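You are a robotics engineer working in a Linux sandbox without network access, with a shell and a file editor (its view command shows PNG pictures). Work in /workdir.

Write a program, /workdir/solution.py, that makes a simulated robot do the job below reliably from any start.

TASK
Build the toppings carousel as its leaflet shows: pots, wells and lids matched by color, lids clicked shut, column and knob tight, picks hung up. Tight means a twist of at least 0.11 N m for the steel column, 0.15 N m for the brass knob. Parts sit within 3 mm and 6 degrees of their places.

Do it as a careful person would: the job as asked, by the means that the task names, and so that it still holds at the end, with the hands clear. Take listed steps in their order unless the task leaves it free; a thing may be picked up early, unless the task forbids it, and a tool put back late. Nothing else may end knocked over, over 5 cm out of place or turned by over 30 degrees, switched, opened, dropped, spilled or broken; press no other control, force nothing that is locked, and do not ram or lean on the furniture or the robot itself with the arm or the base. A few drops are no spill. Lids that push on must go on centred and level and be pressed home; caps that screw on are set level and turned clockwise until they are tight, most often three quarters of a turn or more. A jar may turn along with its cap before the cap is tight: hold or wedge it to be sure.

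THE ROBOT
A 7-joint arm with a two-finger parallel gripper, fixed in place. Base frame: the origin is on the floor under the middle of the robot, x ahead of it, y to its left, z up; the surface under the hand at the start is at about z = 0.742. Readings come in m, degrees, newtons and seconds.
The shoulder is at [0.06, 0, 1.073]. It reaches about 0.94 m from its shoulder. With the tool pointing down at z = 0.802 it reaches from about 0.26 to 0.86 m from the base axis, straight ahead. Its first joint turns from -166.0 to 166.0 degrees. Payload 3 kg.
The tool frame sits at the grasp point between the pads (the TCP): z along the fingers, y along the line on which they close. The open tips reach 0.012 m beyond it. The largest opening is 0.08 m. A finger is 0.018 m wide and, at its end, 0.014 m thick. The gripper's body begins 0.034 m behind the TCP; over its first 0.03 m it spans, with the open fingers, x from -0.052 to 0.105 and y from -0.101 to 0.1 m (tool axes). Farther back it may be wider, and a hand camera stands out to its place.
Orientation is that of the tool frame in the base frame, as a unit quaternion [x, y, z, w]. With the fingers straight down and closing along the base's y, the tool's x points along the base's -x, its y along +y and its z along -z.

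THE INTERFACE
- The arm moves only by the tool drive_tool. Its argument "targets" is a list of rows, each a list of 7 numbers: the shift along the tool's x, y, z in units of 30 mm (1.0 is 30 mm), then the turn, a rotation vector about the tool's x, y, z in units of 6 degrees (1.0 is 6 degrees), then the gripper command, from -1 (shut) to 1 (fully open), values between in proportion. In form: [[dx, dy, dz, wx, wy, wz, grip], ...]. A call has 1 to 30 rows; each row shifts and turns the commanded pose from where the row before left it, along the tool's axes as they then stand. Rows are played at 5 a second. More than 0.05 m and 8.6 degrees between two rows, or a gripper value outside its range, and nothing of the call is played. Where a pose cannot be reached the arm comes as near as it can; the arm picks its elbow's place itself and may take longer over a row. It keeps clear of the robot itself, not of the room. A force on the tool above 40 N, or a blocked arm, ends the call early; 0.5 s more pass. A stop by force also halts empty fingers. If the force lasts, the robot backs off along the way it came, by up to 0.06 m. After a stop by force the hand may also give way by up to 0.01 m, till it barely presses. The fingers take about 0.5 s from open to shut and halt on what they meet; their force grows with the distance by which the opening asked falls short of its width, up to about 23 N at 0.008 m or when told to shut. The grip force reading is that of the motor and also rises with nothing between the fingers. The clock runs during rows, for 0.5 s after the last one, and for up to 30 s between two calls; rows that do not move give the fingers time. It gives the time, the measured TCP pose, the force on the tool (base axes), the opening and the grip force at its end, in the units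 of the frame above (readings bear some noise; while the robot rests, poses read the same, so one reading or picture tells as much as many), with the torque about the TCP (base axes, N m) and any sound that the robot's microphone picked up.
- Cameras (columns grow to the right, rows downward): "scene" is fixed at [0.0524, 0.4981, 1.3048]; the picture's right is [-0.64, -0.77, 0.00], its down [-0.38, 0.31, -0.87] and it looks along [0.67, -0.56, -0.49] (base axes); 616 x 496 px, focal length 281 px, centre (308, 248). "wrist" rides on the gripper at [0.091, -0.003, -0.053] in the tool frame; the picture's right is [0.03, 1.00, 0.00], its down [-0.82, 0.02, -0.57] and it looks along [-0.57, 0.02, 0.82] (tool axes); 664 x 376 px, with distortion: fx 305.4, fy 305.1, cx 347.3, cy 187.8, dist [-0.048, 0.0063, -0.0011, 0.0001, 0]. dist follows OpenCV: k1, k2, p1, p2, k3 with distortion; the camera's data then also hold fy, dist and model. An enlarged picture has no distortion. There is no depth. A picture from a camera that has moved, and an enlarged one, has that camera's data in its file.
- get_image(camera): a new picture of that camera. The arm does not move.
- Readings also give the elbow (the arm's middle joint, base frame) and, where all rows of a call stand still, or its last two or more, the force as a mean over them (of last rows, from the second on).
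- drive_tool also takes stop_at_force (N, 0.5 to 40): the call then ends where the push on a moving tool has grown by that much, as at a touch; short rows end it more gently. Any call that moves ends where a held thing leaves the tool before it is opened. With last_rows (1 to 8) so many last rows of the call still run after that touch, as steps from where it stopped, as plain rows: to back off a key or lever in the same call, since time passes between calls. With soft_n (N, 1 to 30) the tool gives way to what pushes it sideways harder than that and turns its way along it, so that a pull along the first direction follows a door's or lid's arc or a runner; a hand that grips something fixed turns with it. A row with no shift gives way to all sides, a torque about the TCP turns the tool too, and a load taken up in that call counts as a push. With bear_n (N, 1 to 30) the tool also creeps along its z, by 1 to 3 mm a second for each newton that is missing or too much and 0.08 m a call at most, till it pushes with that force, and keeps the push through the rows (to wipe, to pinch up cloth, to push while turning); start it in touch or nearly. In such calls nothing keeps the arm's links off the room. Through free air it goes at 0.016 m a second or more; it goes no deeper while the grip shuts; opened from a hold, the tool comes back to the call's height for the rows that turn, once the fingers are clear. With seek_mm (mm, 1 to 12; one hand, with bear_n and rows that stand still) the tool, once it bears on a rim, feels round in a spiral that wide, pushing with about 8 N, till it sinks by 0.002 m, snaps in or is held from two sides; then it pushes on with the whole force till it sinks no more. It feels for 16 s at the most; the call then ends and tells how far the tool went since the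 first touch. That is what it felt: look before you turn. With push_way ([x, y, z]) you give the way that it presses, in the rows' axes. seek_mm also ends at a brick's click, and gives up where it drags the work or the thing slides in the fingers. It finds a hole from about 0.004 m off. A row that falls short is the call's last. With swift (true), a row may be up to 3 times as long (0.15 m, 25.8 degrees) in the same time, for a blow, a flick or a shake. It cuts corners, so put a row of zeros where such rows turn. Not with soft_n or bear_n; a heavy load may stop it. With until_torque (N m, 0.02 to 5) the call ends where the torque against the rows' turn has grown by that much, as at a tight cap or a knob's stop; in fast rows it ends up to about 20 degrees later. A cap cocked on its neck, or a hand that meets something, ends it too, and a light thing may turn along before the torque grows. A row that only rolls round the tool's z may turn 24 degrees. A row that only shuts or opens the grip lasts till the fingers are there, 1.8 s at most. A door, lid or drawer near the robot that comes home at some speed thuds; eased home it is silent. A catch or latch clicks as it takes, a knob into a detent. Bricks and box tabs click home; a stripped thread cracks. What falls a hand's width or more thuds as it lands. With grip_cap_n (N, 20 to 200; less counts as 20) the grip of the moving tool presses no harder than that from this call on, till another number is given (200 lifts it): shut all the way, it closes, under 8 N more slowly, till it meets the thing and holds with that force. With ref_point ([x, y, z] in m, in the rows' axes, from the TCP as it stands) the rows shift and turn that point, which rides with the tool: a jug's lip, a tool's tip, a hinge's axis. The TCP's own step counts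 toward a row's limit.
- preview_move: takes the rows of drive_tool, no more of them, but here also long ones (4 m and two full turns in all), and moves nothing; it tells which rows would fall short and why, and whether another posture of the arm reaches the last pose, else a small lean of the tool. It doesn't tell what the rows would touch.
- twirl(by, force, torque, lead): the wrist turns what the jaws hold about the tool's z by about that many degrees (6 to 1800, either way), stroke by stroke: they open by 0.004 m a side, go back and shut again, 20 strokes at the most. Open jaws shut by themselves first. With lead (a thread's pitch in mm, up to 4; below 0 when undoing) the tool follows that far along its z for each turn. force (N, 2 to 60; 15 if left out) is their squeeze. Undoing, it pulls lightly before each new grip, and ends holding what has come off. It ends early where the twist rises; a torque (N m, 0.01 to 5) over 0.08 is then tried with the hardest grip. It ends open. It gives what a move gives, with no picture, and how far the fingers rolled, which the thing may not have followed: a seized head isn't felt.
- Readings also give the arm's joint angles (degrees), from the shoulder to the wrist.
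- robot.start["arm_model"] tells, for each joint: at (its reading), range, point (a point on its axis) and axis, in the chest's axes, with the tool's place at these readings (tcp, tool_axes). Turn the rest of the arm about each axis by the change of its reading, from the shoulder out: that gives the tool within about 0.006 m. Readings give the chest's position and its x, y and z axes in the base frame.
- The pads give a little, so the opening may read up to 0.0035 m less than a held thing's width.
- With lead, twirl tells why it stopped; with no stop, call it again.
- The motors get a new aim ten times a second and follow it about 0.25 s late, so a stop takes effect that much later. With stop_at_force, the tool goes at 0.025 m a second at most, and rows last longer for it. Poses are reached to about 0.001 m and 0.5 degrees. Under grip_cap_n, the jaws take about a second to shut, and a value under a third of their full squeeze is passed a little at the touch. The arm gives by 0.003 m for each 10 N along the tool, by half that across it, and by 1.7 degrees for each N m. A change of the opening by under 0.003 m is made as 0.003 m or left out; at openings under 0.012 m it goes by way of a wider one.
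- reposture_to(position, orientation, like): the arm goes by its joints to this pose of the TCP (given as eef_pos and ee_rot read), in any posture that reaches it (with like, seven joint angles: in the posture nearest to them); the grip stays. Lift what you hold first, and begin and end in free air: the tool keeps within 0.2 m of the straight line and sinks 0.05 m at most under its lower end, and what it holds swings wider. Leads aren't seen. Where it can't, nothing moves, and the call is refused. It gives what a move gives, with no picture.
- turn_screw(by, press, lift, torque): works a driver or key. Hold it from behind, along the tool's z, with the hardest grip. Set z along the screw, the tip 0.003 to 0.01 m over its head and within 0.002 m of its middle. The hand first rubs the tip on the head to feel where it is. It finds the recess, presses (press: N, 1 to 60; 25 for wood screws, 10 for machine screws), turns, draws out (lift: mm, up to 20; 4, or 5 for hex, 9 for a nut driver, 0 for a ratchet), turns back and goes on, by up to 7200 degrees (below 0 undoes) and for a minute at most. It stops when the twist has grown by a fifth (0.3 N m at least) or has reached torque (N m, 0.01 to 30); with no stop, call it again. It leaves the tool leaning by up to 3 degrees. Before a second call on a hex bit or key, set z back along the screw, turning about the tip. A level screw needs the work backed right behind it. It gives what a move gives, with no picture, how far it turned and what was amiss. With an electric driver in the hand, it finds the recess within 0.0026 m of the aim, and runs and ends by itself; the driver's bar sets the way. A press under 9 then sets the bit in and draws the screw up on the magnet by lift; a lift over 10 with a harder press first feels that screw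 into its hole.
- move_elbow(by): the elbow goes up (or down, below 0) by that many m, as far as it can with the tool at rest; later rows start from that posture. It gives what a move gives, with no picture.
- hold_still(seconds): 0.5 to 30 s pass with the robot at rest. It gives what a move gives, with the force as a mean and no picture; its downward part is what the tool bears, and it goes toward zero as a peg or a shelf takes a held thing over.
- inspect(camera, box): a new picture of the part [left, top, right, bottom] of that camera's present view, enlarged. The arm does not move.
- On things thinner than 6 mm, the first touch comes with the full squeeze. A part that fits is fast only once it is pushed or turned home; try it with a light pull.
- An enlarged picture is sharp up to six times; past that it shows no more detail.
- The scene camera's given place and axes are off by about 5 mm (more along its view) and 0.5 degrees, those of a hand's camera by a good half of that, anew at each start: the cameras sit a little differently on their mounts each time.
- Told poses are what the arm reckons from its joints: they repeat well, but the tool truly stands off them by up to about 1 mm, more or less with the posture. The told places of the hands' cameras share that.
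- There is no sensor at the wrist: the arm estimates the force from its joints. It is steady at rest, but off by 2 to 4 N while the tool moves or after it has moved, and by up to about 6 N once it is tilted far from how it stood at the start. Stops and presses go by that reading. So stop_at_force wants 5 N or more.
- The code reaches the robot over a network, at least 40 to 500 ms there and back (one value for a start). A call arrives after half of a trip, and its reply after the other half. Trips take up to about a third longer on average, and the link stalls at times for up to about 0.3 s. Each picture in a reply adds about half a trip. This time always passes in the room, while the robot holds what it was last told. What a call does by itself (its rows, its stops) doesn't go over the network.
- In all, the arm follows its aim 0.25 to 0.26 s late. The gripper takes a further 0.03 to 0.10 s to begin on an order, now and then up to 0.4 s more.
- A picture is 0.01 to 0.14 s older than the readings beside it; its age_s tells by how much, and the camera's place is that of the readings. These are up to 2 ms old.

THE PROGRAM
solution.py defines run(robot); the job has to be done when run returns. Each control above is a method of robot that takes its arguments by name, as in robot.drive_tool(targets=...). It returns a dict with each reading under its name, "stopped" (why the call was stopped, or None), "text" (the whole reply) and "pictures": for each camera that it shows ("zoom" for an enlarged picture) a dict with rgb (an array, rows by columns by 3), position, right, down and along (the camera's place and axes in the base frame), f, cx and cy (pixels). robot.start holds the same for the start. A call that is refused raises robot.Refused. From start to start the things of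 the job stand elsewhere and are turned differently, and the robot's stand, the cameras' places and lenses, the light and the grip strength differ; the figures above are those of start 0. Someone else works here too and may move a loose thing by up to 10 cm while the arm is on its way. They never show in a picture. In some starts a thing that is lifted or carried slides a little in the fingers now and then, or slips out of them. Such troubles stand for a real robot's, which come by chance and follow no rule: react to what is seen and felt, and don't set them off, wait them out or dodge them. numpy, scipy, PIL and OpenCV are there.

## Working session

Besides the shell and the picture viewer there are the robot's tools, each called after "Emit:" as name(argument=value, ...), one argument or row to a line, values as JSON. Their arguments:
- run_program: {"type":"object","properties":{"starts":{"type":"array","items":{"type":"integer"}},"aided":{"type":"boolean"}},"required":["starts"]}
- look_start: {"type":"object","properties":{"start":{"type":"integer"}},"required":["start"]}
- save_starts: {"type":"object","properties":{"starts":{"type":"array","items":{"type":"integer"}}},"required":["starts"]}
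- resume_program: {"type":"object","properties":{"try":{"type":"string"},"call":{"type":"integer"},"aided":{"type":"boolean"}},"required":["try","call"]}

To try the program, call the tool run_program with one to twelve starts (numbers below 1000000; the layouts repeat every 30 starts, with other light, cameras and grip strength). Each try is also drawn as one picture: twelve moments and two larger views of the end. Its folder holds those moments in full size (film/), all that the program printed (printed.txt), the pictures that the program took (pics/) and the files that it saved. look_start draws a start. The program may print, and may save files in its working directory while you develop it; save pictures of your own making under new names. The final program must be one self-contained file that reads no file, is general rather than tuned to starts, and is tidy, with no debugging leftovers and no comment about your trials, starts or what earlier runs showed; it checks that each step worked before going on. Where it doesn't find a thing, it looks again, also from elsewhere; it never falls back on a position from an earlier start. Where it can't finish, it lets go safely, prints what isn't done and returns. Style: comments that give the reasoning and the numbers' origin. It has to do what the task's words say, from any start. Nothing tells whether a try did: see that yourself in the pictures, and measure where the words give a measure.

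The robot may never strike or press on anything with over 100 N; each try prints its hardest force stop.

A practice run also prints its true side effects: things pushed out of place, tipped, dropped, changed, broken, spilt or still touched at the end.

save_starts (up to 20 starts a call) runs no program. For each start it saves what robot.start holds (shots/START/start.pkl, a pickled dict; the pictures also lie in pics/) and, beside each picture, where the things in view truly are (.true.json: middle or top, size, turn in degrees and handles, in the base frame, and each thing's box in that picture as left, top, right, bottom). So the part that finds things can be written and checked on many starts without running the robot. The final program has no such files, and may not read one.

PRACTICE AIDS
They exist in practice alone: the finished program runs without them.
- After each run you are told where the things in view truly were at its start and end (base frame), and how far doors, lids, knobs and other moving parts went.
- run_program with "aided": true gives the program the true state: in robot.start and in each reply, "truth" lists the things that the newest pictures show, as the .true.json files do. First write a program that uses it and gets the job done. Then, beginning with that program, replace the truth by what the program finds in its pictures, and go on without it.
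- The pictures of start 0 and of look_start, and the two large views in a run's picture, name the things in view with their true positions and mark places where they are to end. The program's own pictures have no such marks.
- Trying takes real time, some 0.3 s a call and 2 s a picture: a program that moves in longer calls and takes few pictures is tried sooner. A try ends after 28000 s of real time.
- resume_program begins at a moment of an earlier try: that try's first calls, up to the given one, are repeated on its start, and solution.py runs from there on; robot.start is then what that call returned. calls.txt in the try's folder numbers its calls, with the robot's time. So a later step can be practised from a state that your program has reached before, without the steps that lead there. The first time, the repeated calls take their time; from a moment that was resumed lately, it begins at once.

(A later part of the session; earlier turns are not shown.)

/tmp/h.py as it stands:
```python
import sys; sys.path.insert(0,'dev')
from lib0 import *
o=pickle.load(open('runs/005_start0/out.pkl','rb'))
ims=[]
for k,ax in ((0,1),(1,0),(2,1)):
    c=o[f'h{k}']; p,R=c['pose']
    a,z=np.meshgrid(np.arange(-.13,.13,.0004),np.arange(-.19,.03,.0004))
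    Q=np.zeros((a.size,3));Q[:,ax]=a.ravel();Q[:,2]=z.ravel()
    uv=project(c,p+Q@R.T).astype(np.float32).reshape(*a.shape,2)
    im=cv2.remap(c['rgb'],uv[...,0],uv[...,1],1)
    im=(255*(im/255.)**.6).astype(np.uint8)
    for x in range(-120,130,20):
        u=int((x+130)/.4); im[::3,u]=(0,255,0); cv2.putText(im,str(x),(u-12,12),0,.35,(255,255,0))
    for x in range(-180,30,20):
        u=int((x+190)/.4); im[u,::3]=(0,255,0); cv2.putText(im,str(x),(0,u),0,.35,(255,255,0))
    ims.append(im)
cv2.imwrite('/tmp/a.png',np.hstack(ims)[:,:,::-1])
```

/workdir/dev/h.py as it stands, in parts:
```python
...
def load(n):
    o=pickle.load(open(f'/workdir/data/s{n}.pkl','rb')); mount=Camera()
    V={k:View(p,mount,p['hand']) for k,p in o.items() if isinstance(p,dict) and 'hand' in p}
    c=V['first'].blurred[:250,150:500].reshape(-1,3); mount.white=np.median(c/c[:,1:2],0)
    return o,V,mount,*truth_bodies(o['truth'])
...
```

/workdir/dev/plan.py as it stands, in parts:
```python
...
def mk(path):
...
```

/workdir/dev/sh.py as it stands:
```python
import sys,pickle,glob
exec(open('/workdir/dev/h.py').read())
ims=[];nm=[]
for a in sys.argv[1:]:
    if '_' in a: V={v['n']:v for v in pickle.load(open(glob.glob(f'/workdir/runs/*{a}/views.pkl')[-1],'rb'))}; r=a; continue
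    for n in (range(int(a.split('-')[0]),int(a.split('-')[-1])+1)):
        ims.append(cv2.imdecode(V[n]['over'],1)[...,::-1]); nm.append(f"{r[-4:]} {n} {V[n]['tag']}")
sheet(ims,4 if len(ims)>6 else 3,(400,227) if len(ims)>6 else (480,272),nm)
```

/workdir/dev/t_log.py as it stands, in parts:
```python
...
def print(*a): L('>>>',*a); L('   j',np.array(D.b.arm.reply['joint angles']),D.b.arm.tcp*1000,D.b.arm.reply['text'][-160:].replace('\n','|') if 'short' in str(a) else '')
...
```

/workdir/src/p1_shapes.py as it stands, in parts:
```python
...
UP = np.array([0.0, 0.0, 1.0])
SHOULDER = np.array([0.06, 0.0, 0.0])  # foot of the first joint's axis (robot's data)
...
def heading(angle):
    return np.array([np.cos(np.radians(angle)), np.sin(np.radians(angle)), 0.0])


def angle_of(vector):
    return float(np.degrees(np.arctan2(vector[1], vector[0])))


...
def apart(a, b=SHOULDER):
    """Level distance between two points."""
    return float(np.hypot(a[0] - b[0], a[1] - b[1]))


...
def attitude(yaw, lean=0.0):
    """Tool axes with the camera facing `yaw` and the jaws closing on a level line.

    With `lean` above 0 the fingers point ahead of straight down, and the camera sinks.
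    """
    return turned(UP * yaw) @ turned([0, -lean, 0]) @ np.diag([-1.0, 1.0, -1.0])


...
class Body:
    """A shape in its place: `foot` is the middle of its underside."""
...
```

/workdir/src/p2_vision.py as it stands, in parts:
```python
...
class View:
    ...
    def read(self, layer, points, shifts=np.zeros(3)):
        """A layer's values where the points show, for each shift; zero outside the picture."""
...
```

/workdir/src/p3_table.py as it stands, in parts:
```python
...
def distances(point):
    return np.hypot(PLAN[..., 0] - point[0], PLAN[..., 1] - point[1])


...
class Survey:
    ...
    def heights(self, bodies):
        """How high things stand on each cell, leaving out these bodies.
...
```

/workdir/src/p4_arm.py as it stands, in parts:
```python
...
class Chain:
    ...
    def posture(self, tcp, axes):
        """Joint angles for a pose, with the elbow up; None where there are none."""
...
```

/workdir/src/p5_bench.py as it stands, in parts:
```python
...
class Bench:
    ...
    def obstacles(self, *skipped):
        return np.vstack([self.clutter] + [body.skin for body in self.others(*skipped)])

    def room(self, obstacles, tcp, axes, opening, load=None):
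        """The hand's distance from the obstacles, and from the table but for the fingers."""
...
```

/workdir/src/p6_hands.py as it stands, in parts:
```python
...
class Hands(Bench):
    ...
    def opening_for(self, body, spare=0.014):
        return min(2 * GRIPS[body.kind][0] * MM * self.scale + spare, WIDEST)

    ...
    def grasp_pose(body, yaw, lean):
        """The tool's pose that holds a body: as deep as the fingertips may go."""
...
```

```bash
cd /workdir && cat src/p2_vision.py; cat dev/ed.py dev/t_res.py
```

```text
# ---------------------------------------------------------------- seeing

class Camera:
    """What is learnt about the hand camera; older pictures gain from it too."""

    def __init__(self):
        self.mount = np.zeros(6)  # shift and turn off its told place, in its own axes
        self.white = np.ones(3, np.float32)  # the grey table's colour, to undo the colour cast


class View:
    """A picture without distortion, with the camera's place and the fingers' at the time."""

    def __init__(self, picture, camera, hand):
        self.rgb = np.asarray(picture["rgb"], np.uint8)
        self.told = np.asarray(picture["position"], float)
        self.told_axes = np.c_[picture["right"], picture["down"], picture["along"]]
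        self.f = picture["f"]
        self.centre = np.array([picture["cx"], picture["cy"]]) - 0.5
        self.camera, self.hand = camera, hand
        self.fields = {}

    @property
    def eye(self):
        return self.told + self.told_axes @ self.camera.mount[:3]

    def project(self, points, change=0.0):
        mount = self.camera.mount + change
        axes = self.told_axes @ turned(mount[3:])
        q = (points - self.told - self.told_axes @ mount[:3]) @ axes
        return self.centre + self.f * q[..., :2] / np.maximum(q[..., 2:], 1e-3)

    def within(self, uv, border=3):
        (u, v), (rows, columns) = uv.T, self.rgb.shape[:2]
        return (u > border) & (v > border) & (u < columns - 1 - border) & (v < rows - 1 - border)

    def pixel(self, point):
        """Size of a pixel at that point."""
        return max((point - self.told) @ self.told_axes[:, 2], 0.02) / self.f

    def read(self, layer, points, shifts=np.zeros(3)):
        """A layer's values where the points show, for each shift; zero outside the picture."""
        axes = self.told_axes @ turned(self.camera.mount[3:])
        x, y, z = (np.add.outer(shifts @ axis, (points - self.eye) @ axis) for axis in axes.T)
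        z = self.f / np.maximum(z, 1e-3)
        columns, rows = (
            ((across * z + middle + 0.5) * (size / full) + 1).clip(0, size + 1).astype(int)
            for across, middle, size, full
            in zip((x, y), self.centre, layer.shape[::-1], self.rgb.shape[1::-1]))
        return np.pad(layer, 1)[rows, columns]

    @cached_property
    def soft(self):
        """Square roots, so that edges in the shade count about as much as those in the light."""
        return cv2.GaussianBlur(np.sqrt(self.rgb.astype(np.float32) + 8), (0, 0), 0.9)

    @staticmethod
    def slopes(image):
        """Squared slope per pixel as a complex number, its angle twice the slope's direction."""
        slope = cv2.Sobel(image, cv2.CV_32F, 1, 0) + 1j * cv2.Sobel(image, cv2.CV_32F, 0, 1)
        return (slope * slope).sum(2) / 64

    @cached_property
    def grain(self):
        """The slope that mere noise gives: most of any picture is plain surface."""
        return float(np.sqrt(np.percentile(abs(self.slopes(self.soft))[::3, ::3], 35))) + 0.005

    def field(self, shrink):
        """Edge directions of the picture made smaller, of length 1 on any clear edge."""
        if shrink not in self.fields:
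            image = cv2.resize(self.soft, None, fx=1 / shrink, fy=1 / shrink,
                               interpolation=cv2.INTER_AREA)
            slopes = self.slopes(image)
            self.fields[shrink] = slopes / (abs(slopes) + (0.1 + 1.5 * self.grain) ** 2)
        return self.fields[shrink]

    @cached_property
    def blurred(self):
        return cv2.GaussianBlur(self.rgb.astype(np.float32), (0, 0), 1.3) + 1

    @cached_property
    def hsv(self):
        return cv2.split(cv2.cvtColor(self.blurred / self.camera.white, cv2.COLOR_RGB2HSV))

    @cached_property
    def bare(self):
        """Where a whole picture shows bare table: wide grey stretches without an edge."""
        slope = np.sqrt(abs(self.slopes(np.log(self.blurred + 12))))
        plain = (slope < 0.025 + 3 * np.percentile(slope, 30)) & (self.hsv[1] < 0.22)
        labels, _ = ndimage.label(ndimage.binary_opening(plain, np.ones((5, 5))))
        return (np.bincount(labels.ravel())[labels] > 0.05 * labels.size) & (labels > 0)

    @cached_property
    def painted(self):
        """For each paint, where the picture may show it."""
        hue, saturation, value = self.hsv
        level, pale = np.median(value), saturation < 0.25
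        masks = {paint: ((hue - low) % 360 < high - low) & ~pale
                 for paint, (low, high) in HUES.items()}
        # Yellow, wood and brass burn out to white under a lamp.
        masks["yellow"] |= pale & (value > 1.2 * level) & ~self.bare
        return {**masks, "black": value < 0.45 * level,
                "grey": pale & (value < 1.1 * level) & ~self.bare}

    def wears(self, body, paint):
        """The share of the body's near side that has this paint. Tops tell less: they glare,
        and a pot's shows its topping."""
        way = angle_of(body.local(self.eye))
        side = [heading(way + angle) * body.shape.radius * 0.85 + UP * height * MM
                for angle in (-35, 0, 35) for height in np.linspace(*CORES[body.kind], 3)]
        return self.read(self.painted[paint], body.world(np.array(side))).mean()

    def covered(self, bodies):
        """Where these bodies show, with a border for their blurred edges."""
        mask = np.zeros(self.rgb.shape[:2], np.uint8)
        for body in bodies:
            uv = self.project(body.skin)
            if self.within(uv).any():
                cv2.fillConvexPoly(mask, cv2.convexHull(uv.clip(-999, 1999).astype(np.int32)), 1)
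        return cv2.dilate(mask, np.ones((11, 11), np.uint8)) > 0

    def shows(self, points):
        shown = self.within(self.project(points))
        shown[shown] = ~self.behind_fingers(points[shown])
        return shown

    def behind_fingers(self, points):
        tcp, axes, width = self.hand
        eye = (self.eye - tcp) @ axes
        ray = (points - self.eye) @ axes + 1e-9
        hidden = np.zeros(len(points), bool)
        for box in finger_boxes(width):
            cuts = (box[:, None] - eye) / ray
            enter, leave = cuts.min(0).max(1), cuts.max(0).min(1)
            hidden |= (enter < leave) & (enter < 1) & (leave > 0)
        return hidden

    def edges(self, body, others=()):
        """The body's edge points that nothing hides (own axes), their pixels and normals."""
        local, tangents = body.shape.edges(body.local(self.eye))
        points = body.world(local)
        sight = self.eye - points
        sight /= np.linalg.norm(sight, axis=1)[:, None]
        shown = ~self.behind_fingers(points)
        for other in (body, *others):
            along = ((other.middle - points) * sight).sum(1)
            miss = np.linalg.norm(points + sight * along[:, None] - other.middle, axis=1)
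            near = shown & (miss < other.bulk)
            if near.any():
                steps = along[near, None] + np.arange(-other.bulk, other.bulk, 1.5 * MM)
                ray = points[near, None] + sight[near, None] * steps[..., None]
                shown[near] = ~(other.shape.holds(other.local(ray)) & (steps > MM)).any(1)
        uv = self.project(points[shown])
        way = self.project(body.world(local + 1e-4 * tangents)[shown]) - uv
        way /= np.linalg.norm(way, axis=1)[:, None] + 1e-12
        return local[shown], uv, np.c_[-way[:, 1], way[:, 0]]

    def likeness(self, body, shifts, step, others=()):
        """For each shift, how well the body's edges run along the picture's (-1 to 1)."""
        local, _, normals = self.edges(body, others)
        if len(local) < 12:
            return np.zeros(len(shifts))
        some = slice(None, None, 1 + len(local) // 160)
        field = self.field(max(1, round(step / self.pixel(body.middle))))
        found = self.read(field, body.world(local[some]), shifts)
        return (found @ (normals[some, 0] - 1j * normals[some, 1]) ** 2).real / found.shape[1]

    def match(self, body, others, reach):
        """Looks across each of the body's edges, up to `reach`, for an edge in the picture.

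        Gives the points (own axes), the pixels found, the normals, and weights (0: none).
        """
        local, uv, normals = self.edges(body, others)
        keep = self.within(uv)
        local, uv, normals = local[keep], uv[keep], normals[keep]
        if not len(uv):
            return local, uv, normals, np.zeros(0)
        reach = max(reach / self.pixel(body.middle), 1.5)
        steps = np.arange(-int(2 * reach) - 3, int(2 * reach) + 4) / 2
        line = uv[:, None] + normals[:, None] * steps[:, None]
        beside = 1.5 * np.c_[normals[:, 1], -normals[:, 0]][:, None]
        left, right = (cv2.remap(self.soft, (line + side).astype(np.float32), None,
                                 cv2.INTER_CUBIC, borderMode=cv2.BORDER_REPLICATE)
                       for side in (beside, -beside))
        across = np.linalg.norm((left + right)[:, 4:] - (left + right)[:, :-4], axis=2) / 4
        along = np.linalg.norm(left - right, axis=2)[:, 3:-3] / 3
        before, slope, after, steps = across[:, :-2], across[:, 1:-1], across[:, 2:], steps[3:-3]
        least = 0.03 + 1.5 * self.grain
        peaks = (slope >= before) & (slope > after) & (slope > least) & (along < 0.5 * slope)
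        best = (peaks * np.sqrt(slope) * np.exp(-(steps / reach) ** 2)).argmax(1)
        pick = np.arange(len(uv)), best
        bend = np.minimum(before + after - 2 * slope, -1e-9)
        offset = steps[best] + np.clip((before - after) / bend / 4, -0.5, 0.5)[pick]
        weight = peaks[pick] * np.minimum(slope[pick] / (4 * least), 1)
        return local, uv + normals * offset[:, None], normals, weight

    def support(self, body, others=(), crosswise=False):
        """The share of the body's edges that the picture shows within a pixel or 0.6 mm.
        With `crosswise`, only edges that run across the picture count."""
        local, found, normals, weight = self.match(body, others, 0.7 * MM)
        miss = np.linalg.norm(self.project(body.world(local)) - found, axis=1)
        near = np.exp(-(miss / max(1.2, 0.6 * MM / self.pixel(body.middle))) ** 4) * (weight > 0)
        if crosswise:
            near = near[abs(normals[:, 1]) > 0.6]
        return float(near.sum() / max(len(near), 10 if crosswise else 30))

    def offset(self, body, moved):
        """How far, at most, the edges of the moved body show beside the body's."""
        local, uv, normals = self.edges(body)
        across = ((self.project(moved.world(local)) - uv) * normals).sum(1)[self.within(uv)]
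        return abs(across).max(initial=0) * self.pixel(body.middle)


def nudged(body, change):
    """The body shifted (0-2), turned about its middle (3-5) and grown (6)."""
    grown = replace(body, scale=body.scale * (1 + change[6]))
    return grown.swung(turned(change[3:6]), body.middle).shifted(change[:3])


def fit(views, body, others=(), shift=(4, 4, 0), turn=None, size=0.0, mount=False,
        reaches=(2, 1.2, 0.7, 0.5)):
    """Moves the body till its edges lie on those in the views, by robust least squares.

    `shift` (mm), `turn` and `size` say how far it may be off (0: not at all); `reaches` (mm)
    how far to look for edges in each round. With `mount`, the camera's seat is fitted too.
    """
    if turn is None:
        turn = 0, 0, 10 * (body.shape.count > 1 or 20 < body.tilt < 160)
    doubt = np.r_[np.array(shift) * MM, turn, size,
                  np.repeat([4 * MM, 0.3], 3) * mount]  # the seat's error: task text
    units = np.diag(doubt)[doubt > 0]
    amounts = np.zeros(len(units))
    camera = views[0].camera
    seat = camera.mount
    for reach in reaches:
        now = nudged(body, amounts @ units)
        matches = [view.match(now, others, reach * MM) for view in views]
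        # An edge is good to 0.7 pixels or 0.15 mm; neighbours err alike, so six count as one.
        noises = [max(0.7, 0.15 * MM / view.pixel(now.middle)) for view in views]
        weight = np.concatenate([match[3] for match in matches]) / 6

        def misses(amounts):
            change = amounts @ units
            moved, off = nudged(body, change), seat + change[7:] - camera.mount
            return np.concatenate([
                ((view.project(moved.world(local), off) - found) * normals).sum(1) / noise
                for view, noise, (local, found, normals, _) in zip(views, noises, matches)])

        miss, probes = misses(amounts), np.eye(len(units))
        slope = np.array([misses(amounts + 1e-3 * probe) - miss for probe in probes]).T / 1e-3
        step = np.zeros(len(units))
        for _ in range(6):
            trust = weight / (1 + ((miss + slope @ step) / (2.5 * reach)) ** 2)
            step = -np.linalg.solve(slope.T * trust @ slope + probes,
                                    slope.T * trust @ miss + amounts)
        amounts = amounts + step
        camera.mount = seat + (amounts @ units)[7:]
    return nudged(body, amounts @ units)


def snap(views, bodies, shifts, step, others=()):
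    """Of these bodies, each tried at all shifts (`step` apart), the one most like the views."""
    scores = np.mean([[view.likeness(body, shifts, step, others) for body in bodies]
                      for view in views], 0)
    which, where = np.unravel_index(scores.argmax(), scores.shape)
    return bodies[which].shifted(shifts[where]), scores.max()


def slid(view, load, others, pushed):
    """A held body as the view shows it: unmoved, slid along its axis or, if something has
    pushed it, swung between the pads.

    Only crosswise edges tell, as the camera sits in the plane in which it can move. Light and
    background alone shift them by up to 1.5 mm, so the simpler story wins unless it clearly fails.
    """
    swings = [load.swung(turned([0, angle, 0]), load.pivot) for angle in range(-30, 31, 3)]
    along = np.outer(np.arange(-15, 15.5, 0.5) * MM, load.axis)
    best = view.support(load, others, crosswise=True)
    for bodies, turn in (([load], 0.2), (swings, 3))[:1 + pushed]:
        guess = fit([view], snap([view], bodies, along, MM, others)[0], others,
                    shift=(0.5, 0.2, 1), turn=(0.3, turn, 0.3))
        support = view.support(guess, others, crosswise=True)
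        if support > best + 0.25 and view.offset(load, guess) > 1.5 * MM:
            load = guess
        best = max(best, support)
    return load


def spins(body, step=1.5 * MM):
    """The body in all turns about its axis that put its wells or holes `step` apart."""
    if body.shape.count == 1:
        return [body]
    half = 180 / body.shape.count
    return [body.spun(a) for a in np.arange(-half, half, np.degrees(step / body.shape.offset))]
import glob
def _f(k): return glob.glob(f'/workdir/src/p{k}*.py')[0] if isinstance(k,int) else k
def sub(k,a,b):
    f=_f(k); s=open(f).read(); assert s.count(a)==1,(f,s.count(a),a); open(f,'w').write(s.replace(a,b))
def cut(k,a,b,new):
    f=_f(k); s=open(f).read(); i=s.index(a); j=s.index(b,i+1) if b else len(s); open(f,'w').write(s[:i]+new+s[j:])

def _resume(b,run,k):
    S=pickle.load(open(f'/workdir/runs/{run}/state{k}.pkl','rb'))
    for q in('table','scale','heights','top','clutter','built','slots','last_at'): setattr(b,q,S[q])
    b.parts={n:Body(*v) for n,v in S['parts'].items()}; b.arm.camera.mount=S['mount']; b.arm.camera.white=S['white']
    b.chart()
_ai=Arm.__init__
def _arm_init(s,robot):
    now=robot.start; robot.start=pickle.load(open(f'/workdir/runs/{RUN}/state1.pkl','rb'))['start']; _ai(s,robot); s.note(now)
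Arm.__init__=_arm_init
_mount=Builder.mount
def _skip(s,name):
    if name in s.built: return
    if name in SABOTAGE: SABOTAGE.pop(name)(s,name)
    _mount(s,name)
Builder.mount=_skip
Builder.take_stock=lambda s:_resume(s,RUN,STATE)
def _drop(dx,dy,dz=0):
    def f(b,name):
        b.take(name); b.arm.move(b.arm.tcp+[0,0,dz]); b.arm.move(b.arm.tcp+[dx,dy,0]); b.arm.jaws(.04); b.arm.jaws(0); L('NOTE','DROP'); b.drive()
    return f
```

```bash
cd /workdir && cat dev/plan.py | head -40; cat dev/map.py; ls runs/025_start122
```

```text
"""kinematic dry run of the planning on saved states"""
exec(open('/workdir/dev/h.py').read())
class Rob:
    Refused=KeyError
def mk(path):
    S=pickle.load(open(path,'rb')); r=Rob(); r.start=S['start'] or pickle.load(open(path[:path.rfind('/')]+'/state1.pkl','rb'))['start']
    b=Builder(r)
    for k in('table','scale','heights','top','clutter','built','slots','last_at'): setattr(b,k,S[k])
    b.parts={n:Body(*v) for n,v in S['parts'].items()}; b.log=[]; arm=b.arm
    b.chart()
    def follow(poses,pace,**k):
        for i,(p,a) in enumerate(poses):
            j=arm.chain.posture(p,a)
            if j is None: b.log.append('!reach%d/%d %s r%.2f y%.0f'%(i,len(poses),b.built[-1],apart(p),wrapped(yaw_of(a)-bearing(p),45))) if not b.log or not b.log[-1].startswith('!reach') else 0
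            else: arm.joints=j
            if len(poses)>4:
                ob=b.obstacles()
                rm=min(b.room(ob,arm.tcp+(p-arm.tcp)*s,arm.axes@turned(turn_of(arm.axes.T@a)*s),arm.opening) for s in(.25,.5,.75,1))
                if rm<.002: b.log.append('!room%d/%d:%.0f'%(i,len(poses),rm*1000))
            arm.tcp,arm.axes=arm.aim=p,a
        return ''
    arm.follow=follow
    def take(name):
        body=b.parts[name]; m,yaw,lean=b.choose_grasp(body,b.obstacles(name))
        if m<SCANT: raise Unreachable('no way '+name+' r%.2f'%apart(body.foot))
        if m<AMPLE or lean not in(0,15): b.log.append('%s L%d(%.0f) r%.2f'%(name,lean,m*1000,apart(body.foot)))
        tcp,axes=b.grasp_pose(body,yaw,lean); arm.width=arm.opening=b.opening_for(body)
        b.travel(at_height(tcp,body.span[1]+TIP+.048),axes); arm.move(tcp,axes)
        b.held,b.load=name,replace(b.parts.pop(name).in_frame(tcp,axes),kind=kind_of(name)); arm.width=b.opening_for(body,0); arm.opening=arm.width
        arm.move(tcp+UP*(.056 if name in PICKS else .012))
    b.take=take; b.check_load=lambda:False; b.track=lambda *a:True
    pd=b.put_down
    def put(): n=b.held; pd(); b.log.append('put %s %.0f'%(n,b.parts[n].tilt))
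    b.put_down=put
    def drag(): b.log.append('drag'); t=b.parts['turntable']; b.parts['turntable']=t.shifted(-heading(bearing(t.foot))*.035)
    b.drag_turntable=drag
    return b
def step(b,name,rng):
    if name=='turntable': b.clear_ground()
    b.fetch(name); m,_,sh=b.choose_way_in(name)
__name__='x'; exec(open('/workdir/dev/plan.py').read())
ims=[]
for a in sys.argv[1:]:
    run,name=a.split(':'); b=mk(glob.glob(f'/workdir/runs/*{run}/state1.pkl')[-1]); c=b.parts[name].foot; K=1300
    px=lambda p:(int(320-(p[1]-c[1])*K),int(240-(p[0]-c[0])*K))
    im=np.full((640,640,3),40,np.uint8)
    for i,j in np.argwhere((b.heights>.012)&(distances(c)<.4)):
        cv2.circle(im,px(PLAN[i,j]),4,cv2.applyColorMap(np.uint8([[min(255,b.heights[i,j]*1275)]]),cv2.COLORMAP_JET)[0,0,::-1].tolist(),-1)
    for n,o in b.parts.items():
        cv2.circle(im,px(o.foot),int(o.radius*K),(255,255,255),1); cv2.putText(im,n,px(o.foot),0,.4,(255,255,0))
    ims.append(im)
sheet(ims,min(len(ims),2),(560,560),sys.argv[1:])
calls.txt
film
film.png
log.txt
pics
printed.txt
solution.py
state1.pkl
state14.pkl
state4.pkl
state9.pkl
views.pkl
```

```bash
cd /workdir && cat > /tmp/k.py <<'E'
__name__='x'; exec(open('/workdir/dev/plan.py').read())
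b=mk('/workdir/runs/025_start122/state14.pkl')
V=pickle.load(open('/workdir/runs/025_start122/views.pkl','rb'))
body=Body(*[v for v in V if v['n']==135][0]['body']); print(body.middle,angle_of(body.axis))
ob=b.obstacles('knob','hanger')
for turn,lean in ((0,-48),(0,-24),(0,0),(0,12),(180,0),(180,-28)):
    tcp,ax=b.grasp_pose(body,angle_of(body.axis)+turn,lean)
    print(turn,lean,b.room(ob,tcp,ax,b.opening_for(body)),b.arm.chain.posture(tcp,ax))
d=distances(body.middle); i,j=np.unravel_index(d.argmin(),d.shape)
print((b.heights[i-8:i+9,j-8:j+9]*100).astype(int))
E
python3 /tmp/k.py; python3 dev/map.py "025_start122:knob"; cp /tmp/a.png /tmp/b.png; python3 dev/sh.py 025_start122 135-137
```

```text
[0.82 0.21 0.75] 37.70932315406934
0 -48 -0.05383018434858962 None
0 -24 -0.05248232247766785 None
0 0 -0.02039468461749064 [ 15.33  73.56   0.    47.49  -0.02  58.91 -22.42]
0 12 -0.006371034966012448 [ 14.78  64.37   0.    68.08   7.76  36.68 -28.75]
180 0 -0.018299999999999886 None
180 -28 0.007640232579590279 None
[[0 0 0 0 0 0 0 0 0 0 0 0 0 0 0 0 0]
 [0 0 0 0 0 0 0 0 0 0 0 0 0 0 0 0 0]
 [0 0 0 0 0 0 0 0 0 0 0 0 0 0 0 0 0]
 [0 0 0 0 0 0 0 0 0 0 0 0 0 0 0 0 0]
 [0 0 0 0 0 0 0 0 0 0 0 0 0 0 0 0 0]
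 [0 0 0 0 0 0 0 0 0 0 0 0 0 0 0 0 0]
 [0 0 0 0 0 0 0 0 0 0 0 0 0 0 0 0 0]
 [0 0 0 0 0 0 0 0 0 0 0 0 0 0 0 0 0]
 [0 0 0 0 0 0 0 0 0 0 0 0 0 0 0 0 0]
 [0 0 0 0 0 0 0 0 0 0 0 0 0 0 0 0 0]
 [0 0 0 0 0 0 0 0 0 0 0 0 0 0 0 0 0]
 [0 0 0 0 0 0 0 0 0 0 0 0 0 0 0 0 0]
 [0 0 0 0 0 0 0 0 0 0 0 0 0 0 0 0 0]
 [0 0 0 0 0 0 0 0 0 0 0 0 0 0 0 0 0]
 [0 0 0 0 0 0 0 0 0 0 0 0 0 0 0 0 0]
 [0 0 0 0 0 0 0 0 0 0 0 0 0 0 0 0 0]
 [0 0 0 0 0 0 0 0 0 0 0 0 0 0 0 0 0]]
```

View /tmp/b.png

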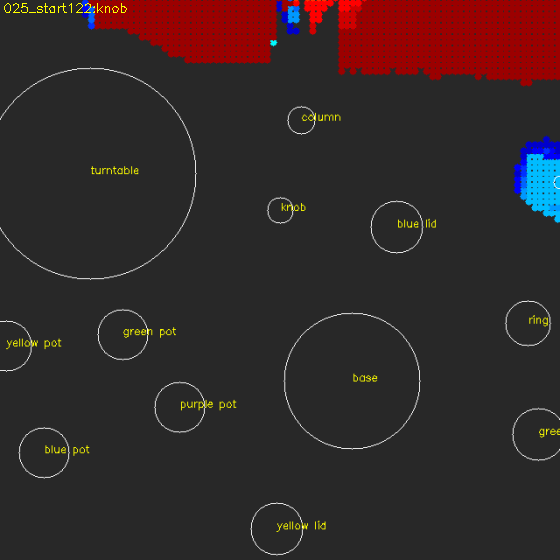

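View /tmp/a.png

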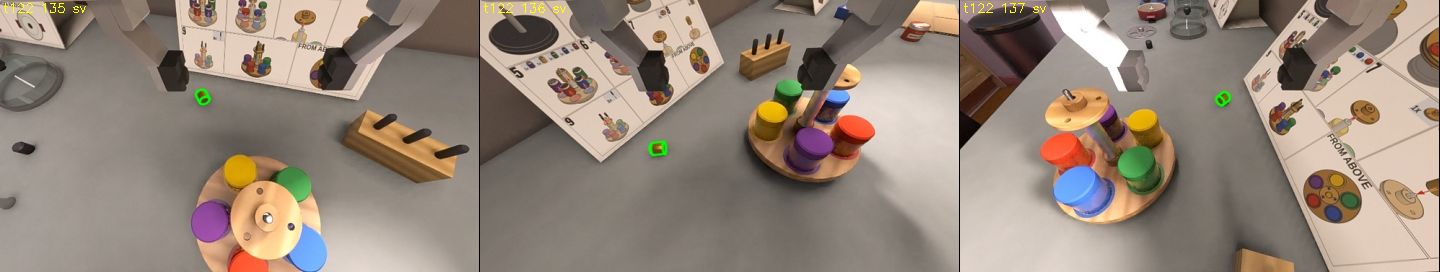

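```bash
cd /workdir && python3 - <<'E'
import glob,re
takes=0
for f in sorted(glob.glob('runs/*/log.txt')):
    last=None
    for l in open(f):
        w=l.split()
        if len(w)>2 and w[1]=='take': last=(int(w[0]),' '.join(w[2:4])); takes+=1
        if 'held thing left' in l and last: print(f[5:-8],last,int(w[0])-last[0],re.search(r'row \d+',l)[0],re.search(r'\[.*?\]',l)[0])
print(takes)
E
```

```text
016_start63 (1352, 'second pick') 51 row 9 [ 792.2 -325.2  854.4]
016_start69 (111, 'ring #3') 3 row 8 [665.8  19.8 810.8]
016_start69 (295, 'column #39') 2 row 7 [779.6 120.  832.4]
020_start65 (1109, 'ring #143') 1 row 3 [501.4 142.8 789.2]
023_start101 (868, 'purple lid') 2 row 3 [509.2 -73.  801. ]
023_start101 (994, 'knob #151') 4 row 9 [631.3 314.6 924.7]
023_start101 (1052, 'knob #163') 4 row 17 [587.6 478.  785.2]
023_start102 (202, 'purple pot') 2 row 7 [442.7 424.4 842.6]
025_start114 (116, 'ring #3') 1 row 3 [363.9  27.  812.2]
025_start114 (164, 'ring #11') 3 row 8 [466.9  83.2 819.8]
025_start122 (947, 'knob #133') 3 row 5 [738.6 113.9 827.5]
025_start124 (911, 'knob #135') 4 row 9 [751.4  51.4 881. ]
025_start128 (462, 'green pot') 7 row 28 [375.  356.4 856.6]
664
```

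```bash
cd /workdir && cat > /tmp/k.py <<'E'
__name__='x'; exec(open('/workdir/dev/plan.py').read())
b=mk('/workdir/runs/025_start119/state1.pkl')
ch=b.arm.chain
for yaw,lean in ((0,22),(0,30),(0,36),(0,40),(180,-30),(180,-40),(180,-50),(90,0)):
    out=[]
    for z in (.02,.05,.08,.11):
        r=max([r for r in np.arange(.7,1,.002) if ch.posture(SHOULDER+heading(45)*r+UP*(b.table+z),attitude(45+yaw,lean)) is not None] or [0])
        out.append(round(r,3))
    print(yaw,lean,out,b.room(np.zeros((0,3)),UP*(b.table+.02),attitude(yaw,lean),0))
for r in (.45,.5,.55,.6): print(r,ch.posture(SHOULDER+heading(0)*r+UP*(b.table+.35),attitude(0)))
t=b.parts['turntable']; print(apart(t.foot))
for r in np.arange(.9,1.1,.02):
    p=SHOULDER+heading(45)*r; print('%.2f %.2f'%(r,b.heights[distances(p)<.03].max()),end='; ')
V=pickle.load(open('/workdir/runs/025_start128/views.pkl','rb')); print(cv2.imdecode(V[55]['raw'],1).shape,V[55]['f'])
E
python3 /tmp/k.py; cat dev/h.py; python3 dev/sh.py 025_start119 28-32
```

```text
0 22 [np.float64(0.858), np.float64(0.864), np.float64(0.868), np.float64(0.872)] 0.02534910337827001
0 30 [np.float64(0.872), np.float64(0.88), np.float64(0.884), np.float64(0.89)] 0.008935244785437502
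0 36 [np.float64(0.88), np.float64(0.888), np.float64(0.894), np.float64(0.9)] -0.0032511892709221613
0 40 [np.float64(0.884), np.float64(0.892), np.float64(0.9), np.float64(0.906)] -0.01124209652362973
180 -30 [np.float64(0.872), np.float64(0.878), np.float64(0.884), np.float64(0.888)] 0.03
180 -40 [np.float64(0.882), np.float64(0.892), np.float64(0.9), np.float64(0.904)] 0.020280999793535037
180 -50 [np.float64(0.886), np.float64(0.896), np.float64(0.904), np.float64(0.912)] 0.008448343784020929
90 0 [np.float64(0.794), np.float64(0.798), np.float64(0.802), np.float64(0.802)] 0.03
0.45 [ -0.01 -17.7    0.   134.87   0.03  62.82   0.01]
0.5 [ -0.01  -8.99   0.   125.95   0.03  63.02   0.01]
0.55 [ -0.01  -0.46   0.   116.15   0.03  64.29   0.01]
0.6 [ -0.01   8.16   0.   105.2    0.03  66.61   0.01]
0.8756948997095928
0.90 0.00; 0.92 0.00; 0.94 0.00; 0.96 0.00; 0.98 0.00; 1.00 0.00; 1.02 0.00; 1.04 0.00; 1.06 0.00; 1.08 0.00; 1.10 0.00; (377, 664, 3) 267.1
"""offline harness"""
import glob,pickle,time,sys
for f in sorted(glob.glob('/workdir/src/p*.py')): exec(compile(open(f).read(),f,'exec'))
np.set_printoptions(precision=2,suppress=True,linewidth=170)
KIND={'carousel base':'base','brass ring':'ring','bamboo turntable':'turntable','pick hanger':'hanger','fruit pick':'pick','steel column':'column','brass knob':'knob'}
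def truth_bodies(T):
    tt=[t for t in T if t['name']=='bamboo turntable'][0]; s=tt['size'][0]/.18
    out={};B=[t for t in T if t['name']=='carousel base'][0]; zs=[]
    for t in T:
        n=t['name']; k=KIND.get(n); name=k
        if n.endswith('topping pot'): k='pot'; name=n.split()[0]+' pot'
        if n.endswith('pot lid'): k='lid'; name=n.split()[0]+' lid'
        if not k: continue
        if k=='column' and max(t['size'])<.095: continue
        if k=='pick': name='pick %d'%sum(q.startswith('pick') for q in out)
        ax=turned(UP*(t['yaw']-90)); out[name]=Body(k,np.array(t['centre'])-UP*SHAPES[k].height*s/2,ax,s)
        if k!='pick': zs.append(out[name].foot[2])
    return out,s,np.median(zs)
def load(n):
    o=pickle.load(open(f'/workdir/data/s{n}.pkl','rb')); mount=Camera()
    V={k:View(p,mount,p['hand']) for k,p in o.items() if isinstance(p,dict) and 'hand' in p}
    c=V['first'].blurred[:250,150:500].reshape(-1,3); mount.white=np.median(c/c[:,1:2],0)
    return o,V,mount,*truth_bodies(o['truth'])
ALL=[int(f[-6:-4]) for f in sorted(glob.glob('/workdir/data/s*.pkl'))]
def draw(v,bodies,others=(),col=(0,255,0),k=1):
    im=cv2.resize((255*(v.rgb/255.)**.75).astype(np.uint8),None,fx=k,fy=k)
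    for b in bodies:
        for p in v.edges(b,others)[1]:
            if abs(p).max()<1e4: cv2.circle(im,tuple(int(x) for x in ((p+.5)*k-.5)*16),10,col,-1,cv2.LINE_AA,4)
    return np.ascontiguousarray(im[::-1,::-1])
def sheet(ims,cols,size,names=None,f='/tmp/a.png'):
    o=[]
    for i,im in enumerate(ims):
        k=min(size[0]/im.shape[1],size[1]/im.shape[0]); im=cv2.resize(im,None,fx=k,fy=k,interpolation=cv2.INTER_AREA); c=np.zeros((size[1],size[0],3),np.uint8); im=im[:size[1],:size[0]]; c[:im.shape[0],:im.shape[1]]=im
        if names: cv2.putText(c,str(names[i]),(3,12),0,.42,(255,255,0),1)
        o.append(c)
    while len(o)%cols: o.append(o[0]*0)
    cv2.imwrite(f,np.vstack([np.hstack(o[i:i+cols]) for i in range(0,len(o),cols)])[:,:,::-1])
def loadc(n):
    o,V,mount,T,s,z=load(n); m,foot,sc=pickle.load(open('/workdir/data/cal.pkl','rb'))[n]; mount.mount=m
    d=foot-at_height(T['base'].foot,z)
    T={k:replace(b,scale=sc,foot=at_height(b.foot+d,foot[2]+(5.5*MM*sc if b.kind=='pick' else 0))) for k,b in T.items()}
    return o,V,T,sc,foot[2]
def sil(v,b):
    m=np.zeros(v.rgb.shape[:2],np.uint8); a=np.linspace(0,6.283,24); c=b.shape.corners
    for (r0,z0),(r1,z1) in zip(c,np.roll(c,-1,0)):
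        p=np.vstack([np.c_[r*np.cos(a),r*np.sin(a),z+0*a] for r,z in((r0,z0),(r1,z1))])
        cv2.fillConvexPoly(m,cv2.convexHull(np.clip(v.project(b.world(p)),-2000,2000).round().astype(np.int32)),1)
    return m
def runviews(a):
    out=[]
    for v in pickle.load(open(sorted(glob.glob(f'/workdir/runs/*{a}/views.pkl'))[-1],'rb')):
        c=Camera(); c.mount=v['mount']; c.white=v['white']
        V=View(dict(rgb=cv2.imdecode(v['raw'],1),position=v['told'],right=v['axes'][:,0],down=v['axes'][:,1],along=v['axes'][:,2],f=v['f'],cx=v['c'][0]+.5,cy=v['c'][1]+.5),c,v['hand'])
        V.n,V.tag,V.body,V.others,V.extra=v['n'],v['tag'],Body(*v['body']),[Body(*o) for o in v['others']],v.get('extra'); out.append(V)
    return out
```

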